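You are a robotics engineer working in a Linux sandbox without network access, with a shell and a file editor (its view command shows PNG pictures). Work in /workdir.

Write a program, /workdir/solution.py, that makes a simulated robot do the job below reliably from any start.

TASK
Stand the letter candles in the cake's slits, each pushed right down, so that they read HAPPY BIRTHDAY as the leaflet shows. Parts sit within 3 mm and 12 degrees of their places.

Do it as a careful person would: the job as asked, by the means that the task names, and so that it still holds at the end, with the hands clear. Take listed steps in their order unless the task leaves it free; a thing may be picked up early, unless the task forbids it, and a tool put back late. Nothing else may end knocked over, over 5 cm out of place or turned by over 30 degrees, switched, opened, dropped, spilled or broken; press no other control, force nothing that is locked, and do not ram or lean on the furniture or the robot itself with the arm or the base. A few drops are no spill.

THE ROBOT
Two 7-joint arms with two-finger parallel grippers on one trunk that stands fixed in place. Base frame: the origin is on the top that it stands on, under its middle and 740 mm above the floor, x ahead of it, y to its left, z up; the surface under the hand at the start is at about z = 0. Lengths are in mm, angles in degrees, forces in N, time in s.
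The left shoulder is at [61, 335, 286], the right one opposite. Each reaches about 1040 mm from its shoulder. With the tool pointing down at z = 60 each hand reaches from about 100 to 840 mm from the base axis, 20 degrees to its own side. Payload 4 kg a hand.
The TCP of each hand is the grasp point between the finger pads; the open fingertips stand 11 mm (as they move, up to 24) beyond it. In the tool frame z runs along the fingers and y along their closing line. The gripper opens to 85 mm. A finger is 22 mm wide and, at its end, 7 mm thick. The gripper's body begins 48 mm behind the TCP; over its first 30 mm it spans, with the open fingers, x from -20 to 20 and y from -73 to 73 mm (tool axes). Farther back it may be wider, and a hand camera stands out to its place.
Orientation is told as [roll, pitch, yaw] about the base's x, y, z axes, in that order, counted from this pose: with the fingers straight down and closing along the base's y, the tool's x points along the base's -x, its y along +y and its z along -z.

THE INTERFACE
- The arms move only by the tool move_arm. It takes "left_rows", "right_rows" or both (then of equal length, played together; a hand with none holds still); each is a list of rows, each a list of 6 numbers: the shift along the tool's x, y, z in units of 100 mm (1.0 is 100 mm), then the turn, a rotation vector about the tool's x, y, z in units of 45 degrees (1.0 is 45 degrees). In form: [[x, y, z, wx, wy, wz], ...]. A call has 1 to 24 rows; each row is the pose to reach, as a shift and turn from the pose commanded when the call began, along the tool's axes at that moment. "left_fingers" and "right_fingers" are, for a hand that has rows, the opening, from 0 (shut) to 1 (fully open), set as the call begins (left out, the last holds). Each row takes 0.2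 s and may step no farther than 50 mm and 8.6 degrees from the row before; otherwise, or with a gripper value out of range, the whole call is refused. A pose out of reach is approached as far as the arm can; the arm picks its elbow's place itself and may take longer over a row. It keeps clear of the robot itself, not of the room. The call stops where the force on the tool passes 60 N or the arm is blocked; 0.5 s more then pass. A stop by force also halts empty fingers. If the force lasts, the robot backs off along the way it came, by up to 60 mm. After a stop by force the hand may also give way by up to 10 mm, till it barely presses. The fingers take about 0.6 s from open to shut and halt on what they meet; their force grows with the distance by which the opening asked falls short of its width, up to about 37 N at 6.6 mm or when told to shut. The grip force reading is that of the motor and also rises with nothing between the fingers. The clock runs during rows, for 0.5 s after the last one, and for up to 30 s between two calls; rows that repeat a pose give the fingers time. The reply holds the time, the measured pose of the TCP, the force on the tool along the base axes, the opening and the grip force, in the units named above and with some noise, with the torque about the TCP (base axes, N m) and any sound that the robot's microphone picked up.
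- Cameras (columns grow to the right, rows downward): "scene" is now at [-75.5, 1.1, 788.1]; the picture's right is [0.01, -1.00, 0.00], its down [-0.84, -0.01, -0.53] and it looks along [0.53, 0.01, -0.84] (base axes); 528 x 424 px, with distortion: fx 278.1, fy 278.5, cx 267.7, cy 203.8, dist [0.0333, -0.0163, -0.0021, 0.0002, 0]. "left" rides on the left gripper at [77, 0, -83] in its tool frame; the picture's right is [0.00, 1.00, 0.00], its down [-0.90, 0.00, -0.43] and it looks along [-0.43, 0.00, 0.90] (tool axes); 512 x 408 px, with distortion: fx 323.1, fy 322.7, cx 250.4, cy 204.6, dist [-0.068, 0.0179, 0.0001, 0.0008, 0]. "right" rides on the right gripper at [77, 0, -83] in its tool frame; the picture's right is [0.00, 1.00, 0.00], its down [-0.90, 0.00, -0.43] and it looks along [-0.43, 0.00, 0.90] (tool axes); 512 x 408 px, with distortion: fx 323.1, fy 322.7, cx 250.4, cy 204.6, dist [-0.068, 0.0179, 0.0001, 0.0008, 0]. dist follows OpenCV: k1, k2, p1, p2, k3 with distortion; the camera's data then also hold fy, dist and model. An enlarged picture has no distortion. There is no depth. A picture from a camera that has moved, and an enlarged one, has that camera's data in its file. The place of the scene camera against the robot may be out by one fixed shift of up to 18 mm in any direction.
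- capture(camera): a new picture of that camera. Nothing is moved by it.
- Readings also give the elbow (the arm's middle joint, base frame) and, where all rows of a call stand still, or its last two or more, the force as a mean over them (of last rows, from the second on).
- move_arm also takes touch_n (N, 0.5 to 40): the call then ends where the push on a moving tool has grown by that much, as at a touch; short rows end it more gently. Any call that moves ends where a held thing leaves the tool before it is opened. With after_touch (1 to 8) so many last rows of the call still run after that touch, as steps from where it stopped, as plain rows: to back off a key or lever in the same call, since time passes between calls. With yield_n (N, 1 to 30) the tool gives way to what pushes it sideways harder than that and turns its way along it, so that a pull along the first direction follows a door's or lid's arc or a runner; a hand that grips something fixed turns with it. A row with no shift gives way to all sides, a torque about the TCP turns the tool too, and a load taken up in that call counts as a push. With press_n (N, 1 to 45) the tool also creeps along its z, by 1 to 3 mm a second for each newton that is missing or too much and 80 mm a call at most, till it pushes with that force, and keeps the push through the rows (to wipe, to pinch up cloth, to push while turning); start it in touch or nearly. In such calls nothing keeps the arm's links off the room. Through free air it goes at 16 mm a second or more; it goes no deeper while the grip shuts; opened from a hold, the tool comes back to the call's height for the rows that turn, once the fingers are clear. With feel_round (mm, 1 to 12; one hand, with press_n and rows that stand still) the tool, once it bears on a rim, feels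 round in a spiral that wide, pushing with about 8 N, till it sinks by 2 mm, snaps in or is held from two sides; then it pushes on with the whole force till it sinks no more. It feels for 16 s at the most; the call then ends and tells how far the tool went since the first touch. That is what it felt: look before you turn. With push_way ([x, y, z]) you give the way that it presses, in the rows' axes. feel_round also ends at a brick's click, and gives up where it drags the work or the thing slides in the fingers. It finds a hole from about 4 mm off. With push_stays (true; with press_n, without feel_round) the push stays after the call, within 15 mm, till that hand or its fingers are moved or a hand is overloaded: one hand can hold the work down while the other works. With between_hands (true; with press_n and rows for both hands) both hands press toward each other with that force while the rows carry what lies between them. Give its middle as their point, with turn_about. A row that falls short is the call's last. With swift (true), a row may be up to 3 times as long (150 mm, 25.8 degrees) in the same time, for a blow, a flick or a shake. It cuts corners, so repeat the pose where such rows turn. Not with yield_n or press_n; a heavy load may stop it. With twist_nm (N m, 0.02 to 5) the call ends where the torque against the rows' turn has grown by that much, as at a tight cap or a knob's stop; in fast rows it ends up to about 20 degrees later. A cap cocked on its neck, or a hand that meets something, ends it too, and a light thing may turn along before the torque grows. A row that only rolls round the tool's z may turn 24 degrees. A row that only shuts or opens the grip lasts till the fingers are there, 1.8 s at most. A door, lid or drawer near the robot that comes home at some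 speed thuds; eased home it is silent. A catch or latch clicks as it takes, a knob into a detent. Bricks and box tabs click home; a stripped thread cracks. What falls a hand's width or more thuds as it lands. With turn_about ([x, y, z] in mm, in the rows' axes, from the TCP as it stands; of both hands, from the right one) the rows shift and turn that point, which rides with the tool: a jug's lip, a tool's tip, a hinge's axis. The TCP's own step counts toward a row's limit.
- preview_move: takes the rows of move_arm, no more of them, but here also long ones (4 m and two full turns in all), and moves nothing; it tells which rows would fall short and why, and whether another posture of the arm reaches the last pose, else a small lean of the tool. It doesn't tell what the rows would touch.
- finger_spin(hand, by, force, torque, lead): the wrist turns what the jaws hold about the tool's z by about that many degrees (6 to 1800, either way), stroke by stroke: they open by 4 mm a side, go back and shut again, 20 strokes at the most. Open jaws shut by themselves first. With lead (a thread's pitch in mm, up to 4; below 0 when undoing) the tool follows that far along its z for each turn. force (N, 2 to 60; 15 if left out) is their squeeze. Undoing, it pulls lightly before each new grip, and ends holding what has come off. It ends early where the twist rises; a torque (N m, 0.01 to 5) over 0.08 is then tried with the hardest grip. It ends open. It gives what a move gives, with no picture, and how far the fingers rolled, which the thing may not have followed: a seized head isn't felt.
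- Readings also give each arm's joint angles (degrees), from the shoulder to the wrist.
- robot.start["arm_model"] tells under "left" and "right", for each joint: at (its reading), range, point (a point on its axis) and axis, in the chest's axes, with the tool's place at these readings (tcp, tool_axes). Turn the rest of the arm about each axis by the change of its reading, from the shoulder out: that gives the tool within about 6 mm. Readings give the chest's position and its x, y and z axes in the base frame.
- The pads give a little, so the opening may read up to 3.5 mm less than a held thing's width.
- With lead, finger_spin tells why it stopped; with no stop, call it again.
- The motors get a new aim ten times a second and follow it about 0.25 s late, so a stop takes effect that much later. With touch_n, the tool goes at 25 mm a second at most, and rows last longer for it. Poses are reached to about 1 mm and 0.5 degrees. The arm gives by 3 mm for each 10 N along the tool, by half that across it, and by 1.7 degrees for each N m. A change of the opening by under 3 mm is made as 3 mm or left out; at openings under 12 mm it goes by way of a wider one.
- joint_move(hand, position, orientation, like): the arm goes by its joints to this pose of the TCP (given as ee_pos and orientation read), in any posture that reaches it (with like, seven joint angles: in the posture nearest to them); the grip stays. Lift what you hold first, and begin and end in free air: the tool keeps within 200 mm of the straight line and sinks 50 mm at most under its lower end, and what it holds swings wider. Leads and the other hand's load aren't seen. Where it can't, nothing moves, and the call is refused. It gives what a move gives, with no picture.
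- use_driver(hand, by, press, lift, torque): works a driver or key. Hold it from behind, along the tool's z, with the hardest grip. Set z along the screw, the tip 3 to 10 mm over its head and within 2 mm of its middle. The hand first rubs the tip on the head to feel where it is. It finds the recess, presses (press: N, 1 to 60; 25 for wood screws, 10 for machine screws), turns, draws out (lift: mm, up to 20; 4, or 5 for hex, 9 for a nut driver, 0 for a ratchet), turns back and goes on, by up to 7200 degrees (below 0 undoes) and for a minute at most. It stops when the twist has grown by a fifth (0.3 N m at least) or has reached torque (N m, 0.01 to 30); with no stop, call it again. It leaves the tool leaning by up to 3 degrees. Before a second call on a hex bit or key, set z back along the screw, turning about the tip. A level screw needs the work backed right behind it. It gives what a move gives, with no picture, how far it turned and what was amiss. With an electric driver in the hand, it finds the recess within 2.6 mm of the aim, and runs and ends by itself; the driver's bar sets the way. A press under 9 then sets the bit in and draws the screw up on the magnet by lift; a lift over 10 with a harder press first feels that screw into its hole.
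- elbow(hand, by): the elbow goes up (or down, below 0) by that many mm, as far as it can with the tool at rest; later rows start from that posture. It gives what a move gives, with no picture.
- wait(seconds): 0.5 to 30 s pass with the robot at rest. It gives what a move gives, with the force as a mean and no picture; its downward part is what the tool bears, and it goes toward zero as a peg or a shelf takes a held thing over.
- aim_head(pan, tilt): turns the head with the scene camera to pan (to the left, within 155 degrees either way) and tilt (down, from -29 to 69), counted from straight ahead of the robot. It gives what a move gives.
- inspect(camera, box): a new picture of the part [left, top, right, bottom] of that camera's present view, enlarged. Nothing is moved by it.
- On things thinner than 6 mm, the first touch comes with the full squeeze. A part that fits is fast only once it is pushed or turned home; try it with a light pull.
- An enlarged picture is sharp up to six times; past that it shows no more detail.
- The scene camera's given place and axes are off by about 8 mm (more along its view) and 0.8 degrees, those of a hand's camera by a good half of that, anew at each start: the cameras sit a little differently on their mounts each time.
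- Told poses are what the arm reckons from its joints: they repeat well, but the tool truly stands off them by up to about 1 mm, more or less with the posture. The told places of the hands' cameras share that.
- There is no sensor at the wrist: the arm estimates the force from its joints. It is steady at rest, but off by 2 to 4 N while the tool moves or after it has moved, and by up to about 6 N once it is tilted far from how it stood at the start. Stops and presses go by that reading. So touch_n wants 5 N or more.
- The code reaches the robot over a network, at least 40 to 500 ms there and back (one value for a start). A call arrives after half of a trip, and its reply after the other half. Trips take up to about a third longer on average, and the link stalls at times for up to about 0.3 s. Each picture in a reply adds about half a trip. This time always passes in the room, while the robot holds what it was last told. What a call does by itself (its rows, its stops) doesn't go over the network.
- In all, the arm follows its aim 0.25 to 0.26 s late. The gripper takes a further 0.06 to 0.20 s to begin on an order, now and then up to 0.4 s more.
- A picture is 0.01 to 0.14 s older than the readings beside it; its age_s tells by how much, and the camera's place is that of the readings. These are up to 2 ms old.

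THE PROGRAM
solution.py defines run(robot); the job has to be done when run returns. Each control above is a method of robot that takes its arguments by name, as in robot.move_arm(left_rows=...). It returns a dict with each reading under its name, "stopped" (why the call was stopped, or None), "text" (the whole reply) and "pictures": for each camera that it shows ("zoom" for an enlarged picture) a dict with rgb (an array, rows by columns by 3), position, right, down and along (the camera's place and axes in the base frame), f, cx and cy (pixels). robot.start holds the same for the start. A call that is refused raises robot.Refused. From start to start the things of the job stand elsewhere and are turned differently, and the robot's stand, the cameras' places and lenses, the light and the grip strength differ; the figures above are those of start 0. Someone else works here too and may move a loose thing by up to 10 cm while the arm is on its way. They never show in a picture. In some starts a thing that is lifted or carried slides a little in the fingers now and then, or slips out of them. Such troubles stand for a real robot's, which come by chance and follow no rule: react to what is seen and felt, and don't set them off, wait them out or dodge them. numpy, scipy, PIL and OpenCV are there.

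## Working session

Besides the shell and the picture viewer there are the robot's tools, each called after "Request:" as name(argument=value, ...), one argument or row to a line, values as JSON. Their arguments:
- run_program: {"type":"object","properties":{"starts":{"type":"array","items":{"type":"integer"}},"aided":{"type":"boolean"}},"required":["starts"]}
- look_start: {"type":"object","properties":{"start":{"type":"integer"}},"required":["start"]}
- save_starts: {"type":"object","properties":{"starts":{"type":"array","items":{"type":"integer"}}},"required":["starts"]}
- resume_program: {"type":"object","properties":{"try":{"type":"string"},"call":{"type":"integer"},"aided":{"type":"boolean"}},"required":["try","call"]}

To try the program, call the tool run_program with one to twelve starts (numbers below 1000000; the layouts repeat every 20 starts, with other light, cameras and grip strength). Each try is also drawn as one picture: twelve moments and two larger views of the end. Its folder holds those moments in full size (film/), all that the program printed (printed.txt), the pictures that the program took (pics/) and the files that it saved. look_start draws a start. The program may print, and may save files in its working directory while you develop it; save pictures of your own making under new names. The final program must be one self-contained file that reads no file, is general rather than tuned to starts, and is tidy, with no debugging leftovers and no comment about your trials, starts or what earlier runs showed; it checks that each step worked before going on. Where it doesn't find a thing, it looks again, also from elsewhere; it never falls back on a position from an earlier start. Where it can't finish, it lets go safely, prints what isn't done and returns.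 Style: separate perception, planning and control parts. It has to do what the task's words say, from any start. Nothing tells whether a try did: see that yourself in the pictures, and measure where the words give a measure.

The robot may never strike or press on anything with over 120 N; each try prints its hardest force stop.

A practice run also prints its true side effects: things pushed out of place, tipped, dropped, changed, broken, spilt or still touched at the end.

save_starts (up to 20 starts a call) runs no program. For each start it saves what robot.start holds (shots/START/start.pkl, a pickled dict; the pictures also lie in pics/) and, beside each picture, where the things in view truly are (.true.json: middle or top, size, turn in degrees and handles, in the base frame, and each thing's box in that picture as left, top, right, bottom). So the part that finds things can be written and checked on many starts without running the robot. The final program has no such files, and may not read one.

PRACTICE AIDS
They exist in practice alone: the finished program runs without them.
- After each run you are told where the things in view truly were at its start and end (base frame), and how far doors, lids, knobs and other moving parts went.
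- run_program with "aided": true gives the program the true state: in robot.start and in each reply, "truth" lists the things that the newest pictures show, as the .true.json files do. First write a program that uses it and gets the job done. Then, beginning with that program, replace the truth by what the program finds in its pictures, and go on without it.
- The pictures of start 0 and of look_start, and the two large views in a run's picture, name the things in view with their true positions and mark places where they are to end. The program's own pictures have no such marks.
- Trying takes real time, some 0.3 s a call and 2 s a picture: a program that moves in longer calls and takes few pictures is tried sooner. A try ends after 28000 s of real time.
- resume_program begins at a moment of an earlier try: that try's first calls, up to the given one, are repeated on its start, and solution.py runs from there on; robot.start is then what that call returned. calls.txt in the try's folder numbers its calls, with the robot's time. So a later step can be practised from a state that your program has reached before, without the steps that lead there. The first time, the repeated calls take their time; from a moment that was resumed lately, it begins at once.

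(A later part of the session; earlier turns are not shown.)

```bash
cd /workdir && cat src/d_ctl.py src/e_job.py
```

```text
# ================================================================ control: arms and cameras

class Setback(Exception):
    """A step didn't work, so the scene has to be looked at afresh."""


class Arm:
    """One arm; `aim` is the pose last commanded, and `gripping` tells that a candle should be in its fingers."""

    def __init__(self, body, hand):
        self.body, self.hand = body, hand
        self.aim, self.gripping = self.pose, False

    def reading(self, name):
        return self.body.state[f"{self.hand}_{name}"]

    @property
    def pose(self):
        rotation = Rotation.from_euler("xyz", self.reading("orientation"), degrees=True).as_matrix()
        return frame(self.reading("ee_pos"), rotation @ TOOL_DOWN)

    def arrive(self, reply, goal):
        """Takes in a move's outcome; tells whether the tool got there with what it held."""
        shift, angle = gap(self.pose, goal)
        arrived = not reply["stopped"] and shift < 3 and angle < 2
        self.aim = goal @ twist(0.3 * untwist(inverse(goal) @ self.pose)) if arrived else self.pose
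        if self.gripping and self.reading("finger_gap") < 1.5:
            self.gripping = False
            raise Setback("the candle is not in the fingers")
        return arrived

    def follow(self, waypoints, opening=None, step=48.0, **options):
        """Goes through the waypoints in straight lines; tells whether it got to the last."""
        poses = []
        for last, waypoint in itertools.pairwise([self.aim, *waypoints]):
            move = untwist(inverse(last) @ waypoint)
            count = int(max(np.linalg.norm(move[:3]) / step, np.linalg.norm(move[3:]) / 8)) + 1
            poses += [last @ twist(move * k / count) for k in range(1, count + 1)]
        if opening is not None:
            options[f"{self.hand}_fingers"] = opening / 85
        for first in range(0, len(poses), 24):
            part = poses[first:first + 24]
            rows = [(untwist(inverse(self.aim) @ pose) / [100, 100, 100, 45, 45, 45]).tolist() for pose in part]
            if not self.arrive(self.body.call("move_arm", **{f"{self.hand}_rows": rows}, **options), part[-1]):
                return False
        return True

    def glide(self, *waypoints, **options):
        """As `follow`, where nothing should be in the way; it ends at rest."""
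        if not self.follow([*waypoints, waypoints[-1], waypoints[-1]], **options):
            raise Setback(f"the {self.hand} arm fell short")

    def swing(self, goal):
        """Goes by the joints to the standoff of a goal; tells whether it got there."""
        last = joint_angles(self.hand, standoff(goal), best_swivel(self.hand, goal)[1])
        for joints in route(self.hand, np.array(self.reading("joint angles")), last):
            pose = tool_pose(self.hand, joints)
            angles = Rotation.from_matrix(pose[:3, :3] @ TOOL_DOWN).as_euler("xyz", degrees=True)
            reply = self.body.call("joint_move", hand=self.hand, position=pose[:3, 3].tolist(),
                                   orientation=angles.tolist(), like=joints.tolist())
            if not self.arrive(reply, pose):
                return False
        return True

    def travel(self, goal):
        """Lifts the tool and swings it to the standoff of a goal, if need be by way of open space."""
        if self.aim[2, 3] < TRAVEL_Z - 3:
            self.follow([aloft(self.aim)])
        if not self.swing(goal):
            self.follow([frame((320, 200 * SIDE[self.hand], 260), self.aim[:3, :3])])
            if not self.swing(goal):
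                raise Setback(f"the {self.hand} arm finds no way")

    def park(self):
        if gap(self.aim, park_pose(self.hand))[0] > 10:
            if self.aim[0, 3] > FRONT_X and self.aim[2, 3] > TRAVEL_Z + 60:
                self.follow([frame((FRONT_X, self.aim[1, 3], max(self.aim[2, 3], 310)), self.aim[:3, :3])])
            self.travel(park_pose(self.hand))

    def close(self):
        self.gripping = True
        self.follow([self.aim], 0)

    def open(self, opening):
        self.gripping = False
        self.follow([self.aim], opening)


class Body:
    """The robot with its latest readings. One arm works at a time while the other is parked."""

    def __init__(self, robot):
        self.robot, self.state = robot, robot.start
        self.arms = {hand: Arm(self, hand) for hand in SIDE}
        self.active = None

    def call(self, name, **arguments):
        try:
            reply = getattr(self.robot, name)(**arguments)
        except self.robot.Refused as refusal:
            return {"stopped": str(refusal)}
        if "left_ee_pos" in reply:
            self.state = reply
        return reply

    def use(self, hand):
        self.arms[OTHER[hand]].park()
        self.active = hand
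        return self.arms[hand]

    def park(self):
        for arm in sorted(self.arms.values(), key=lambda arm: arm.hand != self.active):
            arm.park()
        self.active = None


class Eyes:
    """The three cameras, with what has been learnt of their mounts and colour casts."""

    def __init__(self, body):
        self.body, self.first = body, body.robot.start["pictures"]
        self.mounts = {camera: np.eye(4) for camera in self.first}
        self.gains = {camera: np.ones(3) for camera in self.first}
        self.first_tools = {hand: arm.pose for hand, arm in body.arms.items()}

    def look(self, camera):
        picture = self.body.call("capture", camera=camera)["pictures"][camera]
        return View(picture, self.mounts[camera], self.gains[camera])

    def zoom(self, camera, centre, radius):
        lens = View(self.first[camera], self.mounts[camera])
        if camera in SIDE:
            lens.pose = self.body.arms[camera].pose @ inverse(self.first_tools[camera]) @ lens.pose
        picture = self.body.call("inspect", camera=camera, box=lens.box(centre, radius))["pictures"]["zoom"]
        return View(picture, self.mounts[camera], self.gains[camera])

    def learn(self, camera, views, seen, cake, cake_known):
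        """Calibrates a camera on its views of the cake; gives the cake's pose."""
        mount, cake, misfit = calibrate(views, seen, cake, 5 if camera in SIDE else 14, cake_known)
        if misfit > 0.25:
            raise Setback(f"the {camera} camera's views of the cake don't agree")
        self.mounts[camera], self.gains[camera] = mount, self.gains[camera] * colour_gain(views, seen)
        return cake

    def lookouts(self):
        """Cameras to search with, each brought to its place in turn."""
        self.body.park()
        yield "scene"
        for hand in SIDE:
            for pose in lookout_poses(hand):
                self.body.use(hand).travel(pose)
                yield hand


# ================================================================ control: the job

PICK_OPENING, RELEASE_OPENING = 26, 22
CLEAR_HEIGHT = 38  # above a grip, the fingers are clear of the letter
PUSH_PAST = 1.5  # past its seat, a candle presses too lightly to dent the cake
TOUCH = 6
SEARCH = [(0, 0), (0, 1.2), (0, -1.2), (2.5, 0), (-2.5, 0), (5, 0), (-5, 0)]  # where round a slit a spike is tried
ROUNDS = 14


@dataclass(eq=False)
class Load:
    """A candle in the fingers, with the (view, pose) pair that shows how it sat there at first."""
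    move: Move
    grip: np.ndarray
    reference: tuple = None
    attempts: int = 0


class Job:
    def __init__(self, robot):
        self.body = Body(robot)
        self.eyes = Eyes(self.body)
        self.calibrated, self.cake, self.load = False, None, None
        self.slits, self.stock = [None] * len(WORDS), []
        self.failures, self.finger_offsets = Counter(), {hand: [] for hand in SIDE}

    # ---- looking

    def spot_cake(self):
        """Searches for the cake; gives the camera that saw it, its view and the pose seen."""
        doubt = 6 if self.calibrated else 36
        for camera in self.eyes.lookouts():
            for guess in rough_cakes(self.eyes.look(camera))[:1]:
                view = self.eyes.zoom(camera, guess[:3, 3], 180)
                fits = [find_cake(view, guess @ upright(0, 0, 0, way), 24, doubt) for way in (0, 180)]
                seen, counts = max(fits, key=lambda fit: fit[1].sum())
                if np.sum(counts >= 3) >= 11:
                    self.cake = level_cake(view, seen)
                    return camera, view, seen
        raise Setback("the cake is not to be seen")

    def calibrate(self):
        """Learns how each camera sits, from the rings on the cake."""
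        _, _, before = self.spot_cake()
        for hand in SIDE:
            arm, views = self.body.use(hand), []
            for pose in calibration_poses(hand, self.cake):
                arm.travel(pose)
                arm.glide(pose, opening=PICK_OPENING)
                views.append(self.eyes.look(hand))
            seen, counts = zip(*(find_cake(view, self.cake, 50, 21) for view in views))
            if min(map(sum, counts)) < 80:
                raise Setback(f"the {hand} camera doesn't find the cake")
            cake = self.cake = self.eyes.learn(hand, views, seen, self.cake, cake_known=False)
        camera, view, after = self.spot_cake()
        if camera == "scene":
            if gap(before, after)[0] > 8:
                raise Setback("the cake has moved")
            self.eyes.learn(camera, [view], [after], cake, cake_known=True)
        self.calibrated = True

    def unfinished(self):
        return [slit for slit, candle in enumerate(self.slits) if not is_seated(candle, slit)]

    def missing(self):
        """The letters that are still needed but nowhere to be found."""
        at_hand = self.stock + ([self.load.move.candle] if self.load else [])
        return Counter(WORDS[slit] for slit in self.unfinished()) - Counter(candle.letter for candle in at_hand)

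    def survey(self):
        """Finds the cake, what stands in its slits, and the candles that are still needed."""
        if self.load and not self.body.arms[self.load.move.hand].gripping:
            self.load = None
        _, view, _ = self.spot_cake()
        self.slits = [read_slit(view, self.cake, slit) for slit in range(len(WORDS))]
        self.stock = [self.slits[slit] for slit in self.unfinished() if self.slits[slit]]
        lookouts = self.eyes.lookouts()
        while self.missing() and (camera := next(lookouts, None)):
            for block in find_blocks(self.eyes.look(camera), self.cake):
                self.stock = distinct(self.stock + find_standing(self.eyes.zoom(camera, block[:3, 3], 125), block))

    def sight(self, hand, candle, span):
        """A closer look at a standing candle."""
        candle = fit_standing(self.eyes.zoom(hand, apply(candle.pose, (0, 0, 16)), 28 + span), candle, span)
        if candle.quality < 0.5:
            raise Setback(f"the {candle.letter} is not where it stood")
        return candle

    # ---- handling

    def pick(self, move):
        """Takes a standing candle by its faces and lifts it out."""
        arm = self.body.use(move.hand)
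        arm.travel(move.candle.pose @ move.grip)
        candle = self.sight(move.hand, move.candle, 9)
        arm.glide(raised(candle.pose @ move.grip, CLEAR_HEIGHT), opening=PICK_OPENING)
        candle = self.sight(move.hand, candle, 3)
        goal = candle.pose @ move.grip
        arm.follow([goal], touch_n=8)
        if gap(arm.pose, goal)[0] > 3:
            raise Setback(f"the fingers met something above the {candle.letter}")
        try:
            arm.close()
            if abs(arm.reading("finger_gap") - THICKNESS) > 2:
                raise Setback(f"the {candle.letter} sits askew in the fingers")
        except Setback:
            arm.open(PICK_OPENING)
            raise
        grip = move.grip @ twist(untwist(inverse(goal) @ arm.pose) * (1, 0, 1, 0, 1, 0))
        self.stock.remove(move.candle)
        self.slits = [None if other is move.candle else other for other in self.slits]
        move.candle = candle
        self.load = Load(move, grip)
        arm.glide(raised(arm.aim, 14))
        self.load.reference = self.view_load(arm)
        arm.glide(raised(arm.aim, 16), aloft(arm.aim))

    def view_load(self, arm):
        """A close view of the load with the pose that it should have; notes where the fingers are seen."""
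        view = self.eyes.zoom(arm.hand, apply(arm.pose @ inverse(self.load.grip), (0, 0, 14)), 26)
        self.finger_offsets[arm.hand].append(finger_offset(view, arm.pose))
        return view, arm.pose @ inverse(self.load.grip)

    def lower_into(self, arm, seat):
        """Feels for the slit and pushes the load down in it; tells whether its spike went in."""
        load, now = self.load, self.view_load(arm)
        slide = measure_slide(load.move.candle.letter, load.reference or now, now)
        grip = frame(-slide) @ load.grip @ frame((0, -np.median(self.finger_offsets[arm.hand]), 0))
        for aside in SEARCH:
            goal = seat @ frame((*aside, 0)) @ grip
            arm.glide(raised(goal, SPIKE + 6))
            arm.follow([raised(goal, -PUSH_PAST)], step=1.6, touch_n=TOUCH)
            if 1.5 < arm.pose[2, 3] - goal[2, 3] < SPIKE - 6:
                arm.follow([raised(goal, -PUSH_PAST)], step=1.6, touch_n=TOUCH)
            if arm.pose[2, 3] - goal[2, 3] < SPIKE - 6:
                return True
        return False

    def let_go(self, arm):
        arm.open(RELEASE_OPENING)
        self.load = None
        arm.glide(raised(arm.aim, CLEAR_HEIGHT))

    def deliver(self):
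        """Carries the load to its slit, pushes it right down and lets go."""
        load, slit = self.load, self.load.move.slit
        arm = self.body.use(load.move.hand)
        load.attempts += 1
        arm.travel(seat_pose(self.cake, slit) @ load.grip)
        cake, counts = refine_cake(self.eyes.look(arm.hand), self.cake)
        if counts[slit] < 10:
            raise Setback(f"the slit for the {WORDS[slit]} is not where it was")
        self.cake = cake
        arm.glide(*(raised(seat_pose(cake, slit) @ load.grip, height) for height in (62, 35)))
        cake, counts = refine_cake(self.eyes.look(arm.hand), cake)
        seat = seat_pose(cake if counts.sum() > 40 else self.cake, slit)
        if not self.lower_into(arm, seat):
            raise Setback(f"the {WORDS[slit]} didn't enter its slit")
        self.let_go(arm)
        candle = fit_in_slit(self.eyes.zoom(arm.hand, apply(seat, (0, 0, 18)), 36), WORDS[slit], seat)
        if candle.quality < 0.4 or gap(candle.pose, seat)[0] > 6:
            raise Setback(f"the {WORDS[slit]} doesn't look seated")
        self.slits[slit] = Candle(candle.letter, seat, candle.quality)

    def put_back(self):
        """Lowers the load to where it was taken from and lets go."""
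        arm, home = self.body.use(self.load.move.hand), self.load.move.candle.pose
        arm.travel(home @ self.load.grip)
        arm.glide(*(raised(home @ self.load.grip, height) for height in (62, 35)))
        self.lower_into(arm, home)
        self.let_go(arm)

    def work(self):
        """Moves candles into slits for as long as there are both; tells whether it moved any."""
        busy = bool(self.load)
        if self.load:
            move = self.load.move
            reach = best_swivel(move.hand, seat_pose(self.cake, move.slit) @ move.grip)[0]
            if self.load.attempts >= 2 or self.slits[move.slit] or reach >= OUT_OF_REACH:
                self.put_back()
                return True
            self.deliver()
        while move := plan_move(self.cake, self.slits, self.stock, self.body.active, self.failures):
            busy, choice = True, (move.candle.letter, move.hand, np.sign(move.grip[0, 0]))
            self.failures[choice] += 1
            self.pick(move)
            self.deliver()
            self.failures[choice] -= 1
        return busy

    def finish(self):
        """Leaves the hands empty and clear, and tells what isn't done."""
        try:
            if self.load and self.body.arms[self.load.move.hand].gripping:
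                self.put_back()
            self.body.park()
        except Setback as setback:
            print(f"The hands may not be clear: {setback}.")
        left = ", ".join(f"{WORDS[slit]} (slit {slit + 1})" for slit in self.unfinished())
        print(f"Not done: {left}." if left else "All candles are seated: HAPPY BIRTHDAY.")


def run(robot):
    job = Job(robot)
    for _ in range(ROUNDS):
        try:
            if not job.calibrated:
                job.calibrate()
            job.survey()
            if not job.work():
                break
        except Setback as setback:
            print(f"Looking again: {setback}.")
    job.finish()
```

```bash
cd /workdir && cat src/b1_view.py src/b2_cake.py src/b3_candle.py src/b4_edges.py
```

```text
# ================================================================ perception: cameras

class View:
    """A picture with its camera model; `mount` corrects the camera's told pose, `gain` its colour cast."""

    def __init__(self, picture, mount=np.eye(4), gain=np.ones(3)):
        u, _, v = np.linalg.svd(np.c_[picture["right"], picture["down"], picture["along"]])
        self.told = frame(picture["position"], u @ v)
        self.pose = self.told @ mount
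        self.rgb = np.asarray(picture["rgb"], np.float32) * np.float32(gain)
        self.focal = np.array([picture["f"], picture.get("fy", picture["f"])])
        self.centre = np.array([picture["cx"], picture["cy"]])
        self.dist = np.array(picture.get("dist", np.zeros(5)), float)
        self.size = np.array(self.rgb.shape[1::-1])

    def project(self, points):
        local = (np.asarray(points, float) - self.pose[:3, 3]) @ self.pose[:3, :3]
        depth = np.maximum(local[..., 2], 1.0)
        x, y = local[..., 0] / depth, local[..., 1] / depth
        k1, k2, p1, p2, _ = self.dist
        r = np.minimum(x * x + y * y, 2.5)
        g = 1 + r * (k1 + k2 * r)
        u = x * g + 2 * p1 * x * y + p2 * (r + 2 * x * x)
        v = y * g + p1 * (r + 2 * y * y) + 2 * p2 * x * y
        return np.stack([u, v], -1) * self.focal + self.centre

    def locate(self, pixel, height):
        """The point at that height which the pixel shows."""
        flat = cv2.undistortPoints(np.array([[(pixel - self.centre) / self.focal]]), np.eye(3), self.dist)
        ray = self.pose[:3, :3] @ np.r_[flat.ravel(), 1]
        return self.pose[:3, 3] + ray * (height - self.pose[2, 3]) / ray[2]

    def scale(self, point):
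        """Pixels to the millimetre at that point."""
        return self.focal[0] / max(apply(inverse(self.pose), point)[2], 1.0)

    def sees(self, points, margin=2):
        pixels = self.project(points)
        return np.all((pixels >= margin) & (pixels <= self.size - 1 - margin), -1)

    def sample(self, image, points):
        return cv2.remap(image, self.project(points).astype(np.float32), None, cv2.INTER_LINEAR)

    def box(self, centre, radius):
        """The part of the picture that holds a ball of that radius."""
        corners = self.project(centre + radius * np.r_[self.pose[:3, :2].T, -self.pose[:3, :2].T])
        low = np.clip(corners.min(0), 0, self.size - 24)
        return np.r_[low, np.clip(corners.max(0), low + 24, self.size)].astype(int).tolist()


def membership(rgb, colour):
    """How surely each pixel has that colour, from 0 to 1."""
    hue, leeway, palest, fullest, darkest = colour
    h, s, v = cv2.split(cv2.cvtColor(np.float32(rgb), cv2.COLOR_RGB2HSV))
    margins = [(leeway - np.abs(wrap(h - hue))) / 5, (s - palest) / 0.1, (fullest - s) / 0.1, (v - darkest) / 16]
    return np.clip(0.5 + np.min(margins, 0), 0, 1)


def sweep(height, step, score):
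    """The peaks, best first, of a score that is worked out on level grids of all turns over the workplace."""
    peaks = []
    for yaw in range(-180, 0, 4):
        grid = plane_grid(upright(330, 0, height, yaw), 1500, 1500, step)
        scores = score(grid)
        best = (scores > 0.7 * scores.max()) & (scores == cv2.dilate(scores, np.ones((31, 31))))
        peaks += [(value, upright(*place, yaw)) for value, place in zip(scores[best], grid[best])]
    return [pose for _, pose in sorted(peaks, key=lambda peak: -peak[0]) if 80 < pose[0, 3] < 600]


# ================================================================ perception: the cake

RING_SAMPLES = 24


def ring_distance(flat):
    """Distance from a piped ring's centre line, for points told from the middle of its slit."""
    radius = np.linalg.norm(flat / RING, axis=-1) + 1e-9
    return (radius - 1) * radius / (np.linalg.norm(flat / RING ** 2, axis=-1) + 1e-9)


@functools.cache
def cake_template(step):
    """The cake's top from above: a cream border and a cream ring round each slit."""
    flat = plane_grid(np.eye(4), *CAKE_SIZE, step)[..., :2]
    border = np.any(np.abs(flat) > CAKE_SIZE / 2 - 10, -1)
    blur = 0.7 + 0.5 * step
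    rings = np.exp(-(np.abs(ring_distance(flat[..., None, :] - SLITS)).min(-1) / blur) ** 2) * 1.2 / blur
    return np.float32(border + rings)


def rough_cakes(view):
    """Poses at which a view shows a dark chocolate top with a cream border, best first."""
    step, smooth = 4.0, cv2.GaussianBlur(view.rgb, (0, 0), 0.7)
    chocolate = membership(smooth, CHOCOLATE) * np.clip((120 - smooth.max(-1)) / 30, 0, 1)
    inner = within(np.eye(4), CAKE_SIZE - 20, plane_grid(np.eye(4), *CAKE_SIZE, step))
    parts = ((chocolate, inner / np.sum(inner)), (membership(smooth, CREAM), ~inner / np.sum(~inner)))
    return sweep(CAKE_TOP, step, lambda grid: np.prod(
        [cv2.filter2D(view.sample(colour, grid), -1, part) for colour, part in parts], 0))


def match_cake(view, guesses, span, step):
    """Slides each guess by up to `span`; gives the pose that looks most like the cake."""
    green = cv2.GaussianBlur(view.rgb[..., 1], (0, 0), 0.7)
    kernel = np.ones((2 * round(8 / step) + 1,) * 2, np.uint8)
    results = []
    for guess in guesses:
        top = view.sample(green, plane_grid(guess, *(CAKE_SIZE + 2 * span), step))
        cream = cv2.morphologyEx(top, cv2.MORPH_TOPHAT, kernel) + np.float32(1e-3) * top
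        likeness = cv2.matchTemplate(cream, cake_template(step), cv2.TM_CCOEFF_NORMED)
        _, best, _, place = cv2.minMaxLoc(likeness)
        shift = (np.array(place) - (np.array(likeness.shape[::-1]) - 1) / 2) * step
        results.append((best, guess @ frame((*shift, 0))))
    return max(results, key=lambda result: result[0])[1]


def ring_points(view, cake, reach):
    """Camera rays to the cream rings, searched within `reach` of where they should be, and their slits."""
    angles = np.linspace(0, 2 * np.pi, RING_SAMPLES, endpoint=False)
    unit = np.c_[np.cos(angles), np.sin(angles)]
    normal = unit / RING / np.linalg.norm(unit / RING, axis=1)[:, None]
    step, flank = 0.25, 7
    offsets = np.arange(-reach - step * flank, reach + step * flank + 1e-6, step)
    flat = SLITS[:, None, None] + (unit * RING)[None, :, None] + normal[None, :, None] * offsets[:, None]
    points = apply(cake, np.pad(flat.reshape(-1, len(offsets), 2), ((0, 0), (0, 0), (0, 1))))
    colour = cv2.GaussianBlur(view.sample(view.rgb, points), (5, 1), 1.0)
    green = colour[..., 1]
    ridge = green[:, flank:-flank] - np.maximum(green[:, :-2 * flank], green[:, 2 * flank:])
    rows, peak, height = np.arange(len(green)), ridge.argmax(1) + flank, ridge.max(1)
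    r, g, b = colour[rows, peak].T + 1
    good = (height > np.maximum(0.2 * g, 10)) & (r > 0.9 * g) & (r < 1.6 * g) & (b > 0.4 * g) & (b < g)
    good &= view.sees(points[:, 0]) & view.sees(points[:, -1])
    near = peak[:, None] + np.arange(-flank, flank + 1)
    weight = np.clip(green[rows[:, None], near] - (g - 1 - 0.6 * height)[:, None], 0, None) + 1e-6
    found = np.einsum("ij,ijk->ik", weight / weight.sum(1)[:, None], points[rows[:, None], near])
    return apply(inverse(view.pose), found[good]), rows[good] // RING_SAMPLES


def ring_errors(camera, cake, rays, slits):
    local = inverse(cake) @ camera
    rays = rays @ local[:3, :3].T
    return ring_distance((local[:3, 3] - rays * (local[2, 3] / rays[:, 2:]))[:, :2] - SLITS[slits])


def refine_cake(view, cake, free_height=False):
    """Fits the cake's pose to its rings; gives it with the number of points of each ring that agree."""
    for reach in (3.0, 2.0, 1.0):
        rays, slits = ring_points(view, cake, reach)
        if len(rays) < 12:
            return cake, np.zeros(len(SLITS), int)

        def errors(p):
            prior = [p[2] * (0.05 if free_height else 100), p[3] * 0.5]
            return np.r_[ring_errors(view.pose, cake @ upright(*p), rays, slits), prior]
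        fit = least_squares(errors, np.zeros(4), loss="cauchy", f_scale=0.3 * reach)
        cake = cake @ upright(*fit.x)
    return cake, np.bincount(slits[np.abs(fit.fun[:-2]) < 0.4], minlength=len(SLITS))


def find_cake(view, guess, span, doubt):
    """The cake near a guess, for a camera whose height is off by up to `doubt`; also its ring point counts."""
    def variants(pose, angles, heights):
        pixel = view.project(pose[:3, 3])
        return [upright(*view.locate(pixel, pose[2, 3] + height), yaw_of(pose) + angle)
                for angle in angles for height in heights]
    cake = match_cake(view, variants(guess, (-3, 0, 3), np.linspace(-doubt, doubt, 7)), span, 2.0)
    cake = match_cake(view, variants(cake, range(-2, 3), np.linspace(-doubt, doubt, 3) / 6), 4, 1.0)
    return refine_cake(view, cake, free_height=True)


def level_cake(view, cake):
    """The cake's pose moved along the line of sight to its known height."""
    return upright(*view.locate(view.project(cake[:3, 3]), CAKE_TOP), yaw_of(cake))


def calibrate(views, seen, cake, spread, cake_known):
    """The mount that makes all views agree on one cake; gives it, that cake and the worst view's misfit."""
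    rings = [ring_points(view, pose, 1.5) for view, pose in zip(views, seen)]
    priors = np.r_[np.full(3, 0.5 / spread), np.full(3, 0.5 / 0.7), np.full(3, 100.0 * cake_known)]

    def misfits(p):
        moved = cake @ upright(p[6], p[7], 0, p[8])
        return [ring_errors(view.told @ twist(p), moved, *ring) for view, ring in zip(views, rings)]

    def offsets(p):
        moved = cake @ upright(p[6], p[7], 0, p[8])
        corners = np.c_[SLITS[[0, 4, 5, 12]], np.zeros(4)]
        return np.r_[np.ravel([apply(view.told @ twist(p) @ inverse(view.pose) @ pose, corners) - apply(moved, corners)
                               for view, pose in zip(views, seen)]), p * priors]
    start = least_squares(offsets, np.zeros(9)).x
    p = least_squares(lambda p: np.r_[np.concatenate(misfits(p)), p * priors], start, loss="soft_l1", f_scale=0.3).x
    return twist(p), cake @ upright(p[6], p[7], 0, p[8]), max(np.median(np.abs(misfit)) for misfit in misfits(p))


def colour_gain(views, cakes):
    """Channel gains that bring the cream border to its true colour."""
    flat = plane_grid(np.eye(4), *(CAKE_SIZE - 4), 1.0)
    border = flat[np.any(np.abs(flat[..., :2]) > CAKE_SIZE / 2 - 8, -1)][None]
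    colours = np.concatenate([view.sample(view.rgb, apply(cake, border))[view.sees(apply(cake, border))]
                              for view, cake in zip(views, cakes)])
    return CREAM_RGB / np.median(colours[colours[:, 1] > np.median(colours[:, 1]) * 0.95], 0)


# ================================================================ perception: the candles

@functools.cache
def prism(letter):
    """Corners of a letter's two faces, and the corner numbers of its faces and of its sides."""
    loops = OUTLINES[letter]
    flat = np.concatenate(loops)
    corners = np.concatenate([np.insert(flat, 1, y, axis=1) for y in (-THICKNESS / 2, THICKNESS / 2)])
    face = np.split(np.arange(len(flat)), np.cumsum([len(loop) for loop in loops])[:-1])
    edges = np.concatenate([np.c_[loop, np.roll(loop, 1)] for loop in face])
    return corners, [face, [loop + len(flat) for loop in face]], np.c_[edges, edges[:, ::-1] + len(flat)]


def silhouette(pixels, letter, shape):
    _, faces, sides = prism(letter)
    pixels = np.round(16 * np.clip(pixels, -4000, 4000)).astype(np.int32)
    mask = np.zeros(shape, np.uint8)
    for face in faces:
        cv2.fillPoly(mask, [pixels[loop] for loop in face], 1, shift=4)
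    for side in pixels[sides]:
        cv2.fillConvexPoly(mask, side, 1, shift=4)
    return mask


def wax(rgb, letter):
    """How surely each pixel is that letter's wax. Grey is a weak sign of white wax: the table has it too."""
    sure = membership(rgb, COLOURS[letter])
    if letter == "D":
        bright, bluish = rgb.max(-1) - 135, rgb[..., 2] / (rgb[..., 0] + 1) - 1
        sure *= np.clip(0.62 + bright / 50, 0.62, 1) * np.clip(1 - 12 * bluish, 0.6, 1)
    return sure


class Patch:
    """The surroundings of one candle in a view, at three pixels to the millimetre."""

    def __init__(self, view, letter, pose, radius):
        self.view, self.letter = view, letter
        middle = apply(pose, (0, 0, 16))
        self.scale = 3 / view.scale(middle)
        size = 6 * radius
        self.corner = view.project(middle) - size / 2 / self.scale
        warp = np.c_[np.eye(2), -self.corner] * self.scale
        smooth = cv2.GaussianBlur(view.rgb, (0, 0), max(0.5, 0.6 / self.scale))
        self.wax = wax(cv2.warpAffine(smooth, warp, (size, size)), letter)
        self.evidence = np.float32(2 * self.wax - 1)

    def mask(self, pose):
        pixels = self.view.project(apply(pose, prism(self.letter)[0]))
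        return silhouette((pixels - self.corner) * self.scale, self.letter, self.wax.shape)

    def score(self, pose):
        mask = self.mask(pose)
        return cv2.mean(self.evidence, mask)[0] * cv2.countNonZero(mask)

    def overlap(self, pose):
        """Shared area over joint area, of the outline and of the wax close to it."""
        mask = self.mask(pose)
        near = cv2.dilate(mask, np.ones((19, 19), np.uint8)) * np.clip(self.evidence * 3, 0, 1) ** 4
        return float(np.sum(mask * (self.wax > 0.5)) / max(np.sum(np.maximum(mask, near)), 1))


def climb(score, pose, moves, steps=(2, 1, 0.5, 0.25)):
    """Pattern search from a pose along the given twists (in its own axes) and their pairs."""
    moves = np.array(moves, float)
    pairs = [a + sign * b for a, b in itertools.combinations(moves, 2) for sign in (1, -1)]
    best = score(pose)
    for step in steps:
        tries = [twist(sign * step * move) for move in [*moves, *pairs] for sign in (1, -1)]
        for _ in range(12):
            before = best
            for change in tries:
                value = score(pose @ change)
                if value > best:
                    best, pose = value, pose @ change
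            if best == before:
                break
    return best, pose


@functools.cache
def wire(letter):
    """Points along all edges of a letter, with the edges' directions."""
    corners, _, sides = prism(letter)
    points, directions = [], []
    for a, b in corners[np.r_[sides[:, :2], sides[:, 2:], sides[:, ::3]]]:
        count = max(1, round(np.linalg.norm(b - a) / 1.3))
        points += [a + (b - a) * (k + 1) / (count + 1) for k in range(count)]
        directions += [(b - a) / np.linalg.norm(b - a)] * count
    return np.array(points), np.array(directions)


@functools.cache
def solid(letter):
    """Where the letter's face has wax: ten cells to the millimetre, from x = -20 and z = -5."""
    cells = np.zeros((400, 400), np.uint8)
    cv2.fillPoly(cells, [np.int32(np.round(10 * (np.array(loop) + (20, 5)))) for loop in OUTLINES[letter]], 1)
    return cv2.erode(cells, np.ones((3, 3), np.uint8)) > 0


def in_wax(letter, points):
    cells = np.int32(np.clip(10 * (points[..., ::2] + (20, 5)), 0, 399))
    return solid(letter)[cells[..., 1], cells[..., 0]] & (np.abs(points[..., 1]) < THICKNESS / 2 - 0.1)


class Edges:
    """Scores poses close to a given one by the contrast along the letter's visible edges."""

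    def __init__(self, view, letter, pose):
        points, directions = wire(letter)
        rays = apply(inverse(pose), view.pose[:3, 3]) - points
        rays /= np.linalg.norm(rays, axis=1)[:, None]
        keep = ~np.any(in_wax(letter, points[:, None] + rays[:, None] * np.arange(0.5, 36, 0.5)[:, None]), 1)
        self.view, self.points = view, points[keep]
        along = view.project(apply(pose, self.points + directions[keep])) - view.project(apply(pose, self.points))
        self.weights = np.linalg.norm(along, axis=1) + 1e-6
        self.normals = along[:, ::-1] * (1, -1) / self.weights[:, None]
        self.weights /= self.weights.sum()
        scale = view.scale(pose[:3, 3])
        shade = cv2.GaussianBlur(np.log(view.rgb + 20), (0, 0), max(0.7, 0.3 * scale))
        self.slopes = [cv2.Sobel(shade, cv2.CV_32F, *order, scale=scale / 8) for order in ((1, 0), (0, 1))]

    def score(self, pose):
        points = apply(pose, self.points)[None]
        x, y = (self.view.sample(slope, points)[0] for slope in self.slopes)
        contrast = np.linalg.norm(x * self.normals[:, :1] + y * self.normals[:, 1:], axis=1)
        return float(self.weights @ (contrast / (contrast + 0.4)))


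def cross_edges(view, pose):
    """The contrast of the edges that run across a held letter's side."""
    scale = view.scale(pose[:3, 3])
    shade = cv2.GaussianBlur(np.log(view.rgb + 20), (0, 0), sigmaX=1.2 * scale, sigmaY=0.3 * scale)
    contrast = np.linalg.norm(cv2.Sobel(shade, cv2.CV_32F, 0, 1, scale=scale / 8), axis=2)
    return contrast / (contrast + 0.5)


def measure_slide(letter, before, after):
    """How far a held candle slid across the line of sight between two (view, expected pose) pairs."""
    middle = np.array([0, 0, 16.0])
    eye = apply(inverse(before[1]), before[0].pose[:3, 3]) * (1, 0, 1)
    sight = (middle - eye) / np.linalg.norm(middle - eye)
    across, rays = np.cross(sight, (0, 1, 0)), prism(letter)[0] - eye
    extent = rays @ across / (rays @ sight) * np.linalg.norm(middle - eye)
    places, shifts = np.arange(extent.min() - 1, extent.max() + 1, 0.15), np.arange(-7, 7.1, 0.2)
    profiles = [view.sample(cross_edges(view, pose), apply(pose, middle + np.add.outer(by, places)[..., None] * across))
                for (view, pose), by in ((before, [0]), (after, shifts))]
    first, others = (profile - profile.mean(1, keepdims=True) for profile in profiles)
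    likeness = others @ first[0] / (np.linalg.norm(others, axis=1) * np.linalg.norm(first) + 1e-6)
    best = np.argmax(likeness - 0.03 * np.abs(shifts))
    return across * shifts[best] * (likeness[best] > 0.55)


def finger_offset(view, tool):
    """Where along the tool's y a hand's camera sees the middle between its shut fingers."""
    step, reach = 0.05, 40
    pads = plane_grid(tool @ frame((11, 0, 9), turn("y", 90)), 16, 28, step)[:, ::10]
    profile = cv2.GaussianBlur(np.log(view.sample(view.rgb, pads) + 10).mean(1)[None], (0, 0), 3)[0]
    contrast = np.linalg.norm(np.gradient(profile, axis=0), axis=1)
    contrast /= contrast + 0.01
    windows = np.lib.stride_tricks.sliding_window_view(contrast, len(contrast) - 2 * reach)
    return step * (np.argmax(np.sum(windows * windows[:, ::-1], 1)) - reach)
```

```bash
cd /workdir && cat src/b5_find.py src/c_plan.py src/z_dev.py lib.py; ls runs
```

```text
# ================================================================ perception: finding the candles

ON_A_TOP = [(1, 0, 0, 0, 0, 0), (0, 1, 0, 0, 0, 0), (0, 0, 0, 0, 0, 4)]


@dataclass(eq=False)
class Candle:
    letter: str
    pose: np.ndarray
    quality: float


def fit_standing(view, candle, span):
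    """A standing candle fitted anew within `span` of where it should be: by its outline, then by its edges."""
    patch = Patch(view, candle.letter, candle.pose, 24 + span)
    shifts = np.arange(-span, span + 1, 3)
    start = max((candle.pose @ frame((x, y, 0)) for x in shifts for y in shifts), key=patch.score)
    rough = climb(patch.score, start, ON_A_TOP)[1]
    edges = Edges(view, candle.letter, rough)
    fits = [climb(edges.score, rough @ frame((x, 0, 0)), ON_A_TOP, (0.5, 0.25, 0.12)) for x in (0, -1.5, 1.5, -3, 3)]
    return Candle(candle.letter, max(fits, key=lambda fit: fit[0])[1], patch.overlap(rough))


def fit_in_slit(view, letter, seat):
    """That letter fitted to a slit, at whatever height it may stand in it."""
    patch = Patch(view, letter, raised(seat, 6), 34)
    pose = max((raised(seat, height) for height in range(-2, 19)), key=patch.score)
    if patch.overlap(pose) > 0.3:
        pose = max((raised(pose, by) for by in np.arange(-3, 3.1, 0.25)), key=Edges(view, letter, pose).score)
    return Candle(letter, pose, patch.overlap(pose))


def read_slit(view, cake, slit):
    """The candle that stands in a slit, or None."""
    for letter in dict.fromkeys(WORDS[slit] + WORDS):
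        candle = fit_in_slit(view, letter, seat_pose(cake, slit))
        if candle.quality > (0.55 if letter == WORDS[slit] else 0.7):
            return candle
    return None


def wax_spots(view, letter, height):
    """Places, at that height, of the candle-sized spots of a letter's colour."""
    sure = wax(cv2.GaussianBlur(view.rgb, (0, 0), 0.8), letter)
    spots = cv2.morphologyEx(np.uint8(sure > 0.7), cv2.MORPH_CLOSE, np.ones((3, 3), np.uint8))
    _, _, stats, middles = cv2.connectedComponentsWithStats(spots)
    for (_, _, width, tall, area), pixel in zip(stats[1:], middles[1:]):
        place = view.locate(pixel, height)
        size = 1 / view.scale(place)
        if 40 < area * size ** 2 < 1000 and max(width, tall) * size < 55:
            yield place


def find_blocks(view, cake):
    """The two wooden blocks: wood-coloured rectangles of the right size with other colours round them."""
    step = 4.0
    wood = membership(cv2.GaussianBlur(view.rgb, (0, 0), 0.7), WOOD)
    template = np.float32(within(np.eye(4), BLOCK_SIZE + 6, plane_grid(np.eye(4), *(BLOCK_SIZE + 70), step)))

    def likeness(grid):
        top = view.sample(wood, grid) * ~within(cake, BOARD_SIZE, grid) + view.sample(view.rgb[..., 1], grid) / 25500
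        scores = cv2.matchTemplate(np.float32(top), template, cv2.TM_CCOEFF_NORMED)
        return np.pad(scores, [(side // 2,) for side in template.shape])
    blocks = []
    for pose in sweep(BLOCK_TOP, step, likeness):
        if all(gap(pose, block)[0] > 130 for block in blocks):
            blocks.append(pose)
    return blocks[:2]


def distinct(candles):
    """Of candles that claim the same place, the one that fits best."""
    kept = []
    for candle in sorted(candles, key=lambda candle: -candle.quality):
        if all(gap(candle.pose, other.pose)[0] > 22 for other in kept):
            kept.append(candle)
    return kept


def find_standing(view, block):
    """The candles that stand in a block. A letter that hardly shows which way it faces follows its neighbours."""
    found = []
    for letter in COLOURS:
        for place in wax_spots(view, letter, BLOCK_TOP + 20):
            if within(block, BLOCK_SIZE - 10, place):
                guesses = [upright(*place[:2], BLOCK_TOP, yaw_of(block) + way) for way in (0, 180)]
                patch = Patch(view, letter, guesses[0], 32)
                (front, facing), (back, averted) = (climb(patch.score, guess, ON_A_TOP[:2]) for guess in guesses)
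                quality = patch.overlap(facing if front > back else averted)
                lead = (front - back) / max(front, back, 1) * (letter in "PBRD")
                if quality > 0.5 and view.sees(apply(facing, prism(letter)[0])).all():
                    found.append((letter, facing, averted, quality, lead))
    custom = 0.1 * np.sign(0.03 + sum(fit[-1] for fit in found))
    return distinct([Candle(letter, facing if lead + custom > 0 else averted, quality)
                     for letter, facing, averted, quality, lead in found])


# ================================================================ planning: postures and routes

UPPER_ARM, FOREARM, WRIST_TO_TCP = 420.8, 314.4, 309.5
TRAVEL_Z = 180.0  # a carried candle clears the standing ones
FRONT_X = 370.0  # the leaflets stand beyond this
OUT_OF_REACH = 100.0  # the strain of a posture that the arm can't take


def shoulder(hand):
    return np.array([60.0, 330.0 * SIDE[hand], 286.0])


def joint_signs(hand):
    s = SIDE[hand]
    return np.array([-s, 1, s, 1, s, 1, s])


def wrist(tool):
    return tool[:3, 3] - WRIST_TO_TCP * tool[:3, 2]


def zyz_angles(rotation, nearest_zero):
    """Of a rotation's two sets of z-y-z angles, the one whose given angle is nearest to zero."""
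    a = np.degrees(np.arctan2(rotation[1, 2], rotation[0, 2]))
    b = np.degrees(np.arccos(np.clip(rotation[2, 2], -1, 1)))
    c = np.degrees(np.arctan2(rotation[2, 1], -rotation[2, 0]))
    return min([a, b, c], [wrap(a + 180), -b, wrap(c + 180)], key=lambda angles: abs(angles[nearest_zero]))


def joint_angles(hand, tool, swivel=0):
    """The posture for a tool pose, with the elbow turned outward from upright by `swivel`."""
    line = wrist(tool) - shoulder(hand)
    reach = np.clip(np.linalg.norm(line), 150, UPPER_ARM + FOREARM - 0.01)
    bend = np.degrees(np.arccos((reach ** 2 - UPPER_ARM ** 2 - FOREARM ** 2) / (2 * UPPER_ARM * FOREARM)))
    lift = np.degrees(np.arccos((reach ** 2 + UPPER_ARM ** 2 - FOREARM ** 2) / (2 * UPPER_ARM * reach)))
    upper = (turn("z", np.degrees(np.arctan2(line[1], line[0])))
             @ turn("y", np.degrees(np.arctan2(np.hypot(*line[:2]), line[2])))
             @ turn("z", -swivel * SIDE[hand]) @ turn("y", -lift))
    rest = (upper @ turn("y", bend)).T @ tool[:3, :3] @ turn("z", 180)
    return np.array([*zyz_angles(upper, 2), bend, *zyz_angles(rest, 0)]) * joint_signs(hand)


def tool_pose(hand, joints):
    pose = frame(shoulder(hand))
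    lengths = (0, 0, UPPER_ARM, 0, FOREARM, 0, WRIST_TO_TCP)
    for axis, angle, length in zip("zyzyzyz", joints * joint_signs(hand), lengths):
        pose = pose @ frame(rotation=turn(axis, angle)) @ frame((0, 0, length))
    return pose @ frame(rotation=turn("z", 180))


def aloft(tool):
    """The tool lifted straight up to the travelling height."""
    return raised(tool, max(0.0, TRAVEL_Z - tool[2, 3]))


def standoff(tool):
    """The tool backed off along its fingers to the travelling height, from where its camera sees past them."""
    return tool @ frame((0, 0, max(0.0, TRAVEL_Z - tool[2, 3]) / min(tool[2, 2], -0.5)))


def strain(hand, poses, swivel):
    """A cost for coming close to the joints' limits or to the other shoulder in any of these poses."""
    total, joints = 0.0, [joint_angles(hand, pose, swivel) for pose in poses]
    for pose, q in zip(poses, joints):
        clearance = min(np.linalg.norm(p - shoulder(OTHER[hand])) for p in (wrist(pose), apply(pose, (0, 0, -200))))
        spare = np.array([(145 - q[3]) / 12, (q[3] - 15) / 30, (117 - abs(q[5])) / 20, (175 - abs(q[6])) / 30,
                          (clearance - 130) / 100])
        total += 7 * np.sum(np.clip(1 - spare, 0, None) ** 2) + OUT_OF_REACH * np.sum(spare < 0.2)
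    return total + OUT_OF_REACH * (np.ptp([q[4] + q[6] for q in joints]) > 150) + (swivel / 20) ** 2


def best_swivel(hand, tool):
    """The least strain of working at a pose, and the elbow's swivel for it."""
    poses = [tool, aloft(tool), standoff(tool)]
    plain = strain(hand, poses, 0)
    if plain < 1:
        return plain, 0
    return min((plain, 0), *((strain(hand, poses, swivel), swivel) for swivel in (20, -20, 40)))


def route(hand, start, goal, depth=0):
    """Postures to pass so that a swing of the joints neither dips nor bulges toward the leaflets."""
    ends = [tool_pose(hand, q)[:3, 3] for q in (start, goal)]
    points = np.array([tool_pose(hand, q)[:3, 3] for q in np.linspace(start, goal, 11)])
    low, far = min(TRAVEL_Z, *(end[2] for end in ends)), max(FRONT_X, *(end[0] for end in ends))
    direct = np.linalg.norm(points - np.linspace(*ends, 11), axis=1).max() < 170
    if depth == 2 or (direct and points[:, 2].min() > low - 12 and points[:, 0].max() < far + 12):
        return [goal]
    middle = (start + goal) / 2
    via = tool_pose(hand, middle)
    via[0, 3], via[2, 3] = min(via[0, 3], far - 20), max(via[2, 3], low + 10)
    while joint_angles(hand, via)[3] > 138:
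        via = raised(via, 10)
    q = joint_angles(hand, via)
    q[6] = np.clip(middle[6] + wrap(q[6] - middle[6]), -170, 170)
    return route(hand, start, q, depth + 1) + route(hand, q, goal, depth + 1)


def looking_down(hand, x, y, z, yaw):
    return frame((x, y, z), turn("z", yaw * SIDE[hand]) @ TOOL_DOWN)


def park_pose(hand):
    """Out at the side, where the arm hides nothing from the scene camera."""
    return looking_down(hand, 225, 625 * SIDE[hand], 230, 180)


def lookout_poses(hand):
    return [looking_down(hand, 330, y * SIDE[hand], 330, yaw) for y, yaw in ((300, 180), (0, 180), (300, 60))]


def calibration_poses(hand, cake):
    """Views of the cake from several sides and heights."""
    views = ((230, 40, 50), (190, 130, -50), (170, 130, 50), (200, 220, 0))
    return [looking_down(hand, *cake[:2, 3], z, yaw) @ frame((-20, aside, 0)) for z, yaw, aside in views]


# ================================================================ planning: grips and order

@dataclass(eq=False)
class Move:
    """One candle's way to its slit; `grip` is the tool's pose in the candle's frame."""
    candle: Candle
    slit: int
    hand: str
    grip: np.ndarray


def face_grip(side, lean):
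    """A pinch of the letter's two faces, with the camera to one side and the fingers leaning along the face."""
    rotation = np.diag([side, -side, -1.0]) @ turn("y", -lean)
    pad_middle = (0, 0, 8 + 8 * abs(np.sin(np.radians(lean))) - 11 * rotation[2, 2])
    return frame(pad_middle - 13 * rotation[:, 2], rotation)


def is_seated(candle, slit):
    return bool(candle) and candle.letter == WORDS[slit] and candle.pose[2, 3] < CAKE_TOP + SEAT_HEIGHT + 2.5


def plan_move(cake, slits, stock, active, failures):
    """The easiest move of the earliest step that can be worked on, or None."""
    for step in STEPS:
        pairs = [(candle, slit) for slit in step for candle in stock
                 if candle.letter == WORDS[slit] and slits[slit] in (None, candle)]
        options = []
        for (candle, slit), hand, side, lean in itertools.product(pairs, SIDE, (1, -1), range(-35, 16, 5)):
            grip = face_grip(side, lean)
            strained = sum(best_swivel(hand, pose @ grip)[0] for pose in (candle.pose, seat_pose(cake, slit)))
            cost = strained + (lean / 15) ** 2 + np.linalg.norm(wrist(candle.pose @ grip) - shoulder(hand)) / 150
            cost += 3 * (hand != active) + 0.5 * (side < 0) + 8 * failures[candle.letter, hand, side]
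            if strained < OUT_OF_REACH:
                options.append((cost, Move(candle, slit, hand, grip)))
        if options:
            return min(options, key=lambda option: option[0])[1]
    return None


# ---- DEV ONLY
import pickle, time
np.set_printoptions(precision=1, suppress=True, linewidth=200)
LOG = open("log.txt", "w")
def log(*a): print(*a, file=LOG, flush=True)
COL = dict(red="H", orange="A", yellow="P", green="Y", blue="B", purple="I", pink="R", teal="T", white="D")
DEV = dict(n=0, truth=None, job=None)
_call = Body.call
def call(self, name, **a):
    DEV['n'] += 1
    r = _call(self, name, **a)
    if r.get('truth'): DEV['truth'] = r['truth']
    if 'time' not in r and r.get('stopped'): print('REFUSED', name, r['stopped'], a)
    elif name in ('move_arm', 'joint_move'):
        h = a.get("hand") or ("left" if "left_rows" in a else "right")
        extra = [l for l in r['text'].split('\n') if l and not l.startswith(('left', 'right', 'chest', 'head', 'time'))]
        log(f"{DEV['n']} {name} {h} t={r['time']} {r[h+'_ee_pos']} {r[h+'_orientation']} J{np.round(r[h+'_joint angles']).astype(int).tolist()} F{r[h+'_contact_force']} g={r[h+'_finger_gap']} {(r['stopped'] or '')[:110]}", *[e[:100] for e in extra if not e.startswith('stopped')])
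    return r
Body.call = call
def _shot(f, tag):
    def g(self, camera, *a):
        v = f(self, camera, *a)
        d = dict(v.__dict__); d['rgb'] = np.uint8(np.clip(v.rgb, 0, 255))
        who = __import__('sys')._getframe(1).f_code.co_name
        pickle.dump(dict(view=d, cam=camera, args=a, truth=DEV['truth'], tools={h: m.pose for h, m in self.body.arms.items()}), open(f"v{DEV['n']:03d}_{who}.pkl", 'wb'))
        return v
    return g
Eyes.look = _shot(Eyes.look, 'look'); Eyes.zoom = _shot(Eyes.zoom, 'zoom')
def P(p): return f"({p[0,3]:.1f},{p[1,3]:.1f},{p[2,3]:.1f} y{yaw_of(p):.1f})"
def spy(name, fmt):
    f = globals()[name]
    def g(*a, **k):
        r = f(*a, **k); s = fmt(r, *a)
        if s: log(f"   @{DEV['n']} {name}", s)
        return r
    globals()[name] = g
def true_in_hand(pose, letter):
    c = [t for t in DEV['truth'] or [] if 'letter' in t['name'] and COL[t['name'].split()[0]] == letter]
    if not c: return ''
    t = min(c, key=lambda t: np.linalg.norm(t['centre'] - pose[:3, 3]))
    return f"true {apply(inverse(pose), t['centre']) - (0, 0, 6.2)}"
spy('find_cake', lambda r, *a: f"{P(r[0])} {r[1]}")
spy('calibrate', lambda r, *a: f"{untwist(r[0])} {P(r[1])} {r[2]:.2f}")
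spy('find_blocks', lambda r, *a: ' '.join(P(b) for b in r))
spy('find_standing', lambda r, *a: ' '.join(f"{c.letter}{c.quality:.2f}{P(c.pose)}" for c in r))
spy('fit_standing', lambda r, v, c, s: f"{r.letter} q={r.quality:.2f} {P(r.pose)} moved {untwist(inverse(c.pose) @ r.pose)[[0, 1, 5]]}")
spy('read_slit', lambda r, v, c, k: r and f"{k} {r.letter} q={r.quality:.2f} h={r.pose[2,3] - 63.6:.1f}")
spy('measure_slide', lambda r, L, a, b: f"{L} {r} {true_in_hand(b[1], L)}")
spy('plan_move', lambda r, *a: r and f"===== {r.slit} {r.candle.letter} {r.hand} side {np.sign(r.grip[0,0]):.0f} lean {np.degrees(np.arcsin(r.grip[2,0])) * -1:.0f}")
_who = lambda: __import__('sys')._getframe(3).f_code.co_name
spy('refine_cake', lambda r, v, c, *a: _who() == 'deliver' and f"{P(r[0])} moved {untwist(inverse(c) @ r[0])[[0, 1, 5]]} {r[1]}")
spy('fit_in_slit', lambda r, v, L, s: _who() == 'deliver' and f"{L} q={r.quality:.2f} h={r.pose[2,3] - 63.6:.1f}")
_lower = Job.lower_into
def lower(self, arm, seat):
    n = DEV['n']; r = _lower(self, arm, seat); e = untwist(inverse(seat) @ arm.pose @ inverse(self.load.grip)); log("   lowered to", e, 'fingers', np.round(np.median(self.finger_offsets[arm.hand]), 2), np.round(self.finger_offsets[arm.hand][-1], 2))
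    if DEV['n'] - n > 3: print("dev: insertion took", DEV['n'] - n, "calls", e[:3])
    return r
Job.lower_into = lower
_print = print
def print(*a, **k):
    if 'file' not in k: _print("PRINT", *a, file=LOG, flush=True)
    _print(*a, **k) if 'file' in k else _print(DEV['n'], *a, **k)
import glob,pickle,sys
src=''.join(open(f).read() for f in ['/workdir/src/a_geom.py','/workdir/src/a2_letters.py','/workdir/src/a3_geom.py']+sorted(glob.glob('/workdir/src/b*.py'))+sorted(glob.glob('/workdir/src/c*.py')))
exec(compile(src,'src','exec'))
from mont import mont
np.set_printoptions(precision=2,suppress=True,linewidth=170)
def shots(d,pat='*'): 
    out=[]
    for f in sorted(glob.glob(f'{d}/shot*_{pat}.pkl')):
        p=pickle.load(open(f,'rb')); p['n']=int(f.split('shot')[-1][:3]); out.append(p)
    return out
def tool(p,h=None):
    h=h or p['cam']; return frame(p['read'][h+'_ee_pos'],Rotation.from_euler('xyz',p['read'][h+'_orientation'],degrees=True).as_matrix()@TOOL_DOWN)
COL = dict(red='H', orange='A', yellow='P', green='Y', blue='B', purple='I', pink='R', teal='T', white='D')
def tcake(p,z=62.5):
    t=[t for t in p['truth'] if t['name']=='birthday cake']
    return upright(*t[0]['centre'][:2],z,t[0]['yaw']) if t else None
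def bgr(a): return np.clip(a,0,255).astype(np.uint8)[:,:,::-1].copy()
RUNS=sorted(glob.glob('/workdir/runs/008_*')+glob.glob('/workdir/runs/009_*'),key=lambda d:int(d.split('start')[-1]))
CAL=pickle.load(open('/workdir/my/CAL.pkl','rb'))
def tcandles(p): return [(COL[t['name'].split()[0]],upright(*t['centre'][:2],t['centre'][2]-6.2,t['yaw'])) for t in p['truth'] if 'letter' in t['name'] and t.get('tilt',90)<5]
import os
GAIN=pickle.load(open('/workdir/my/GAIN.pkl','rb')) if os.path.exists('/workdir/my/GAIN.pkl') else {}
def view(d,p): return View(p,CAL[d][p['cam']],GAIN[d][p['cam']])
def load(f):
    p=pickle.load(open(f,'rb')); v=View.__new__(View); v.__dict__.update(p['view']); v.rgb=np.float32(v.rgb); v.meta=p; v.name=f; return v
def views(d,pat='*'): return [load(f) for f in sorted(glob.glob(f'{d}/v*_{pat}.pkl'))]
002_start1
003_start0
004_start0
005_start0
006_start0
006_start15
007_start1
008_start2
008_start3
008_start4
008_start5
008_start6
008_start7
009_start28
009_start29
009_start30
009_start31
009_start32
009_start33
009_start34
009_start36
010_start28
010_start3
011_start1
011_start3
011_start36
011_start5
012_start108
012_start109
012_start110
012_start111
012_start112
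012_start113
012_start114
012_start117
```

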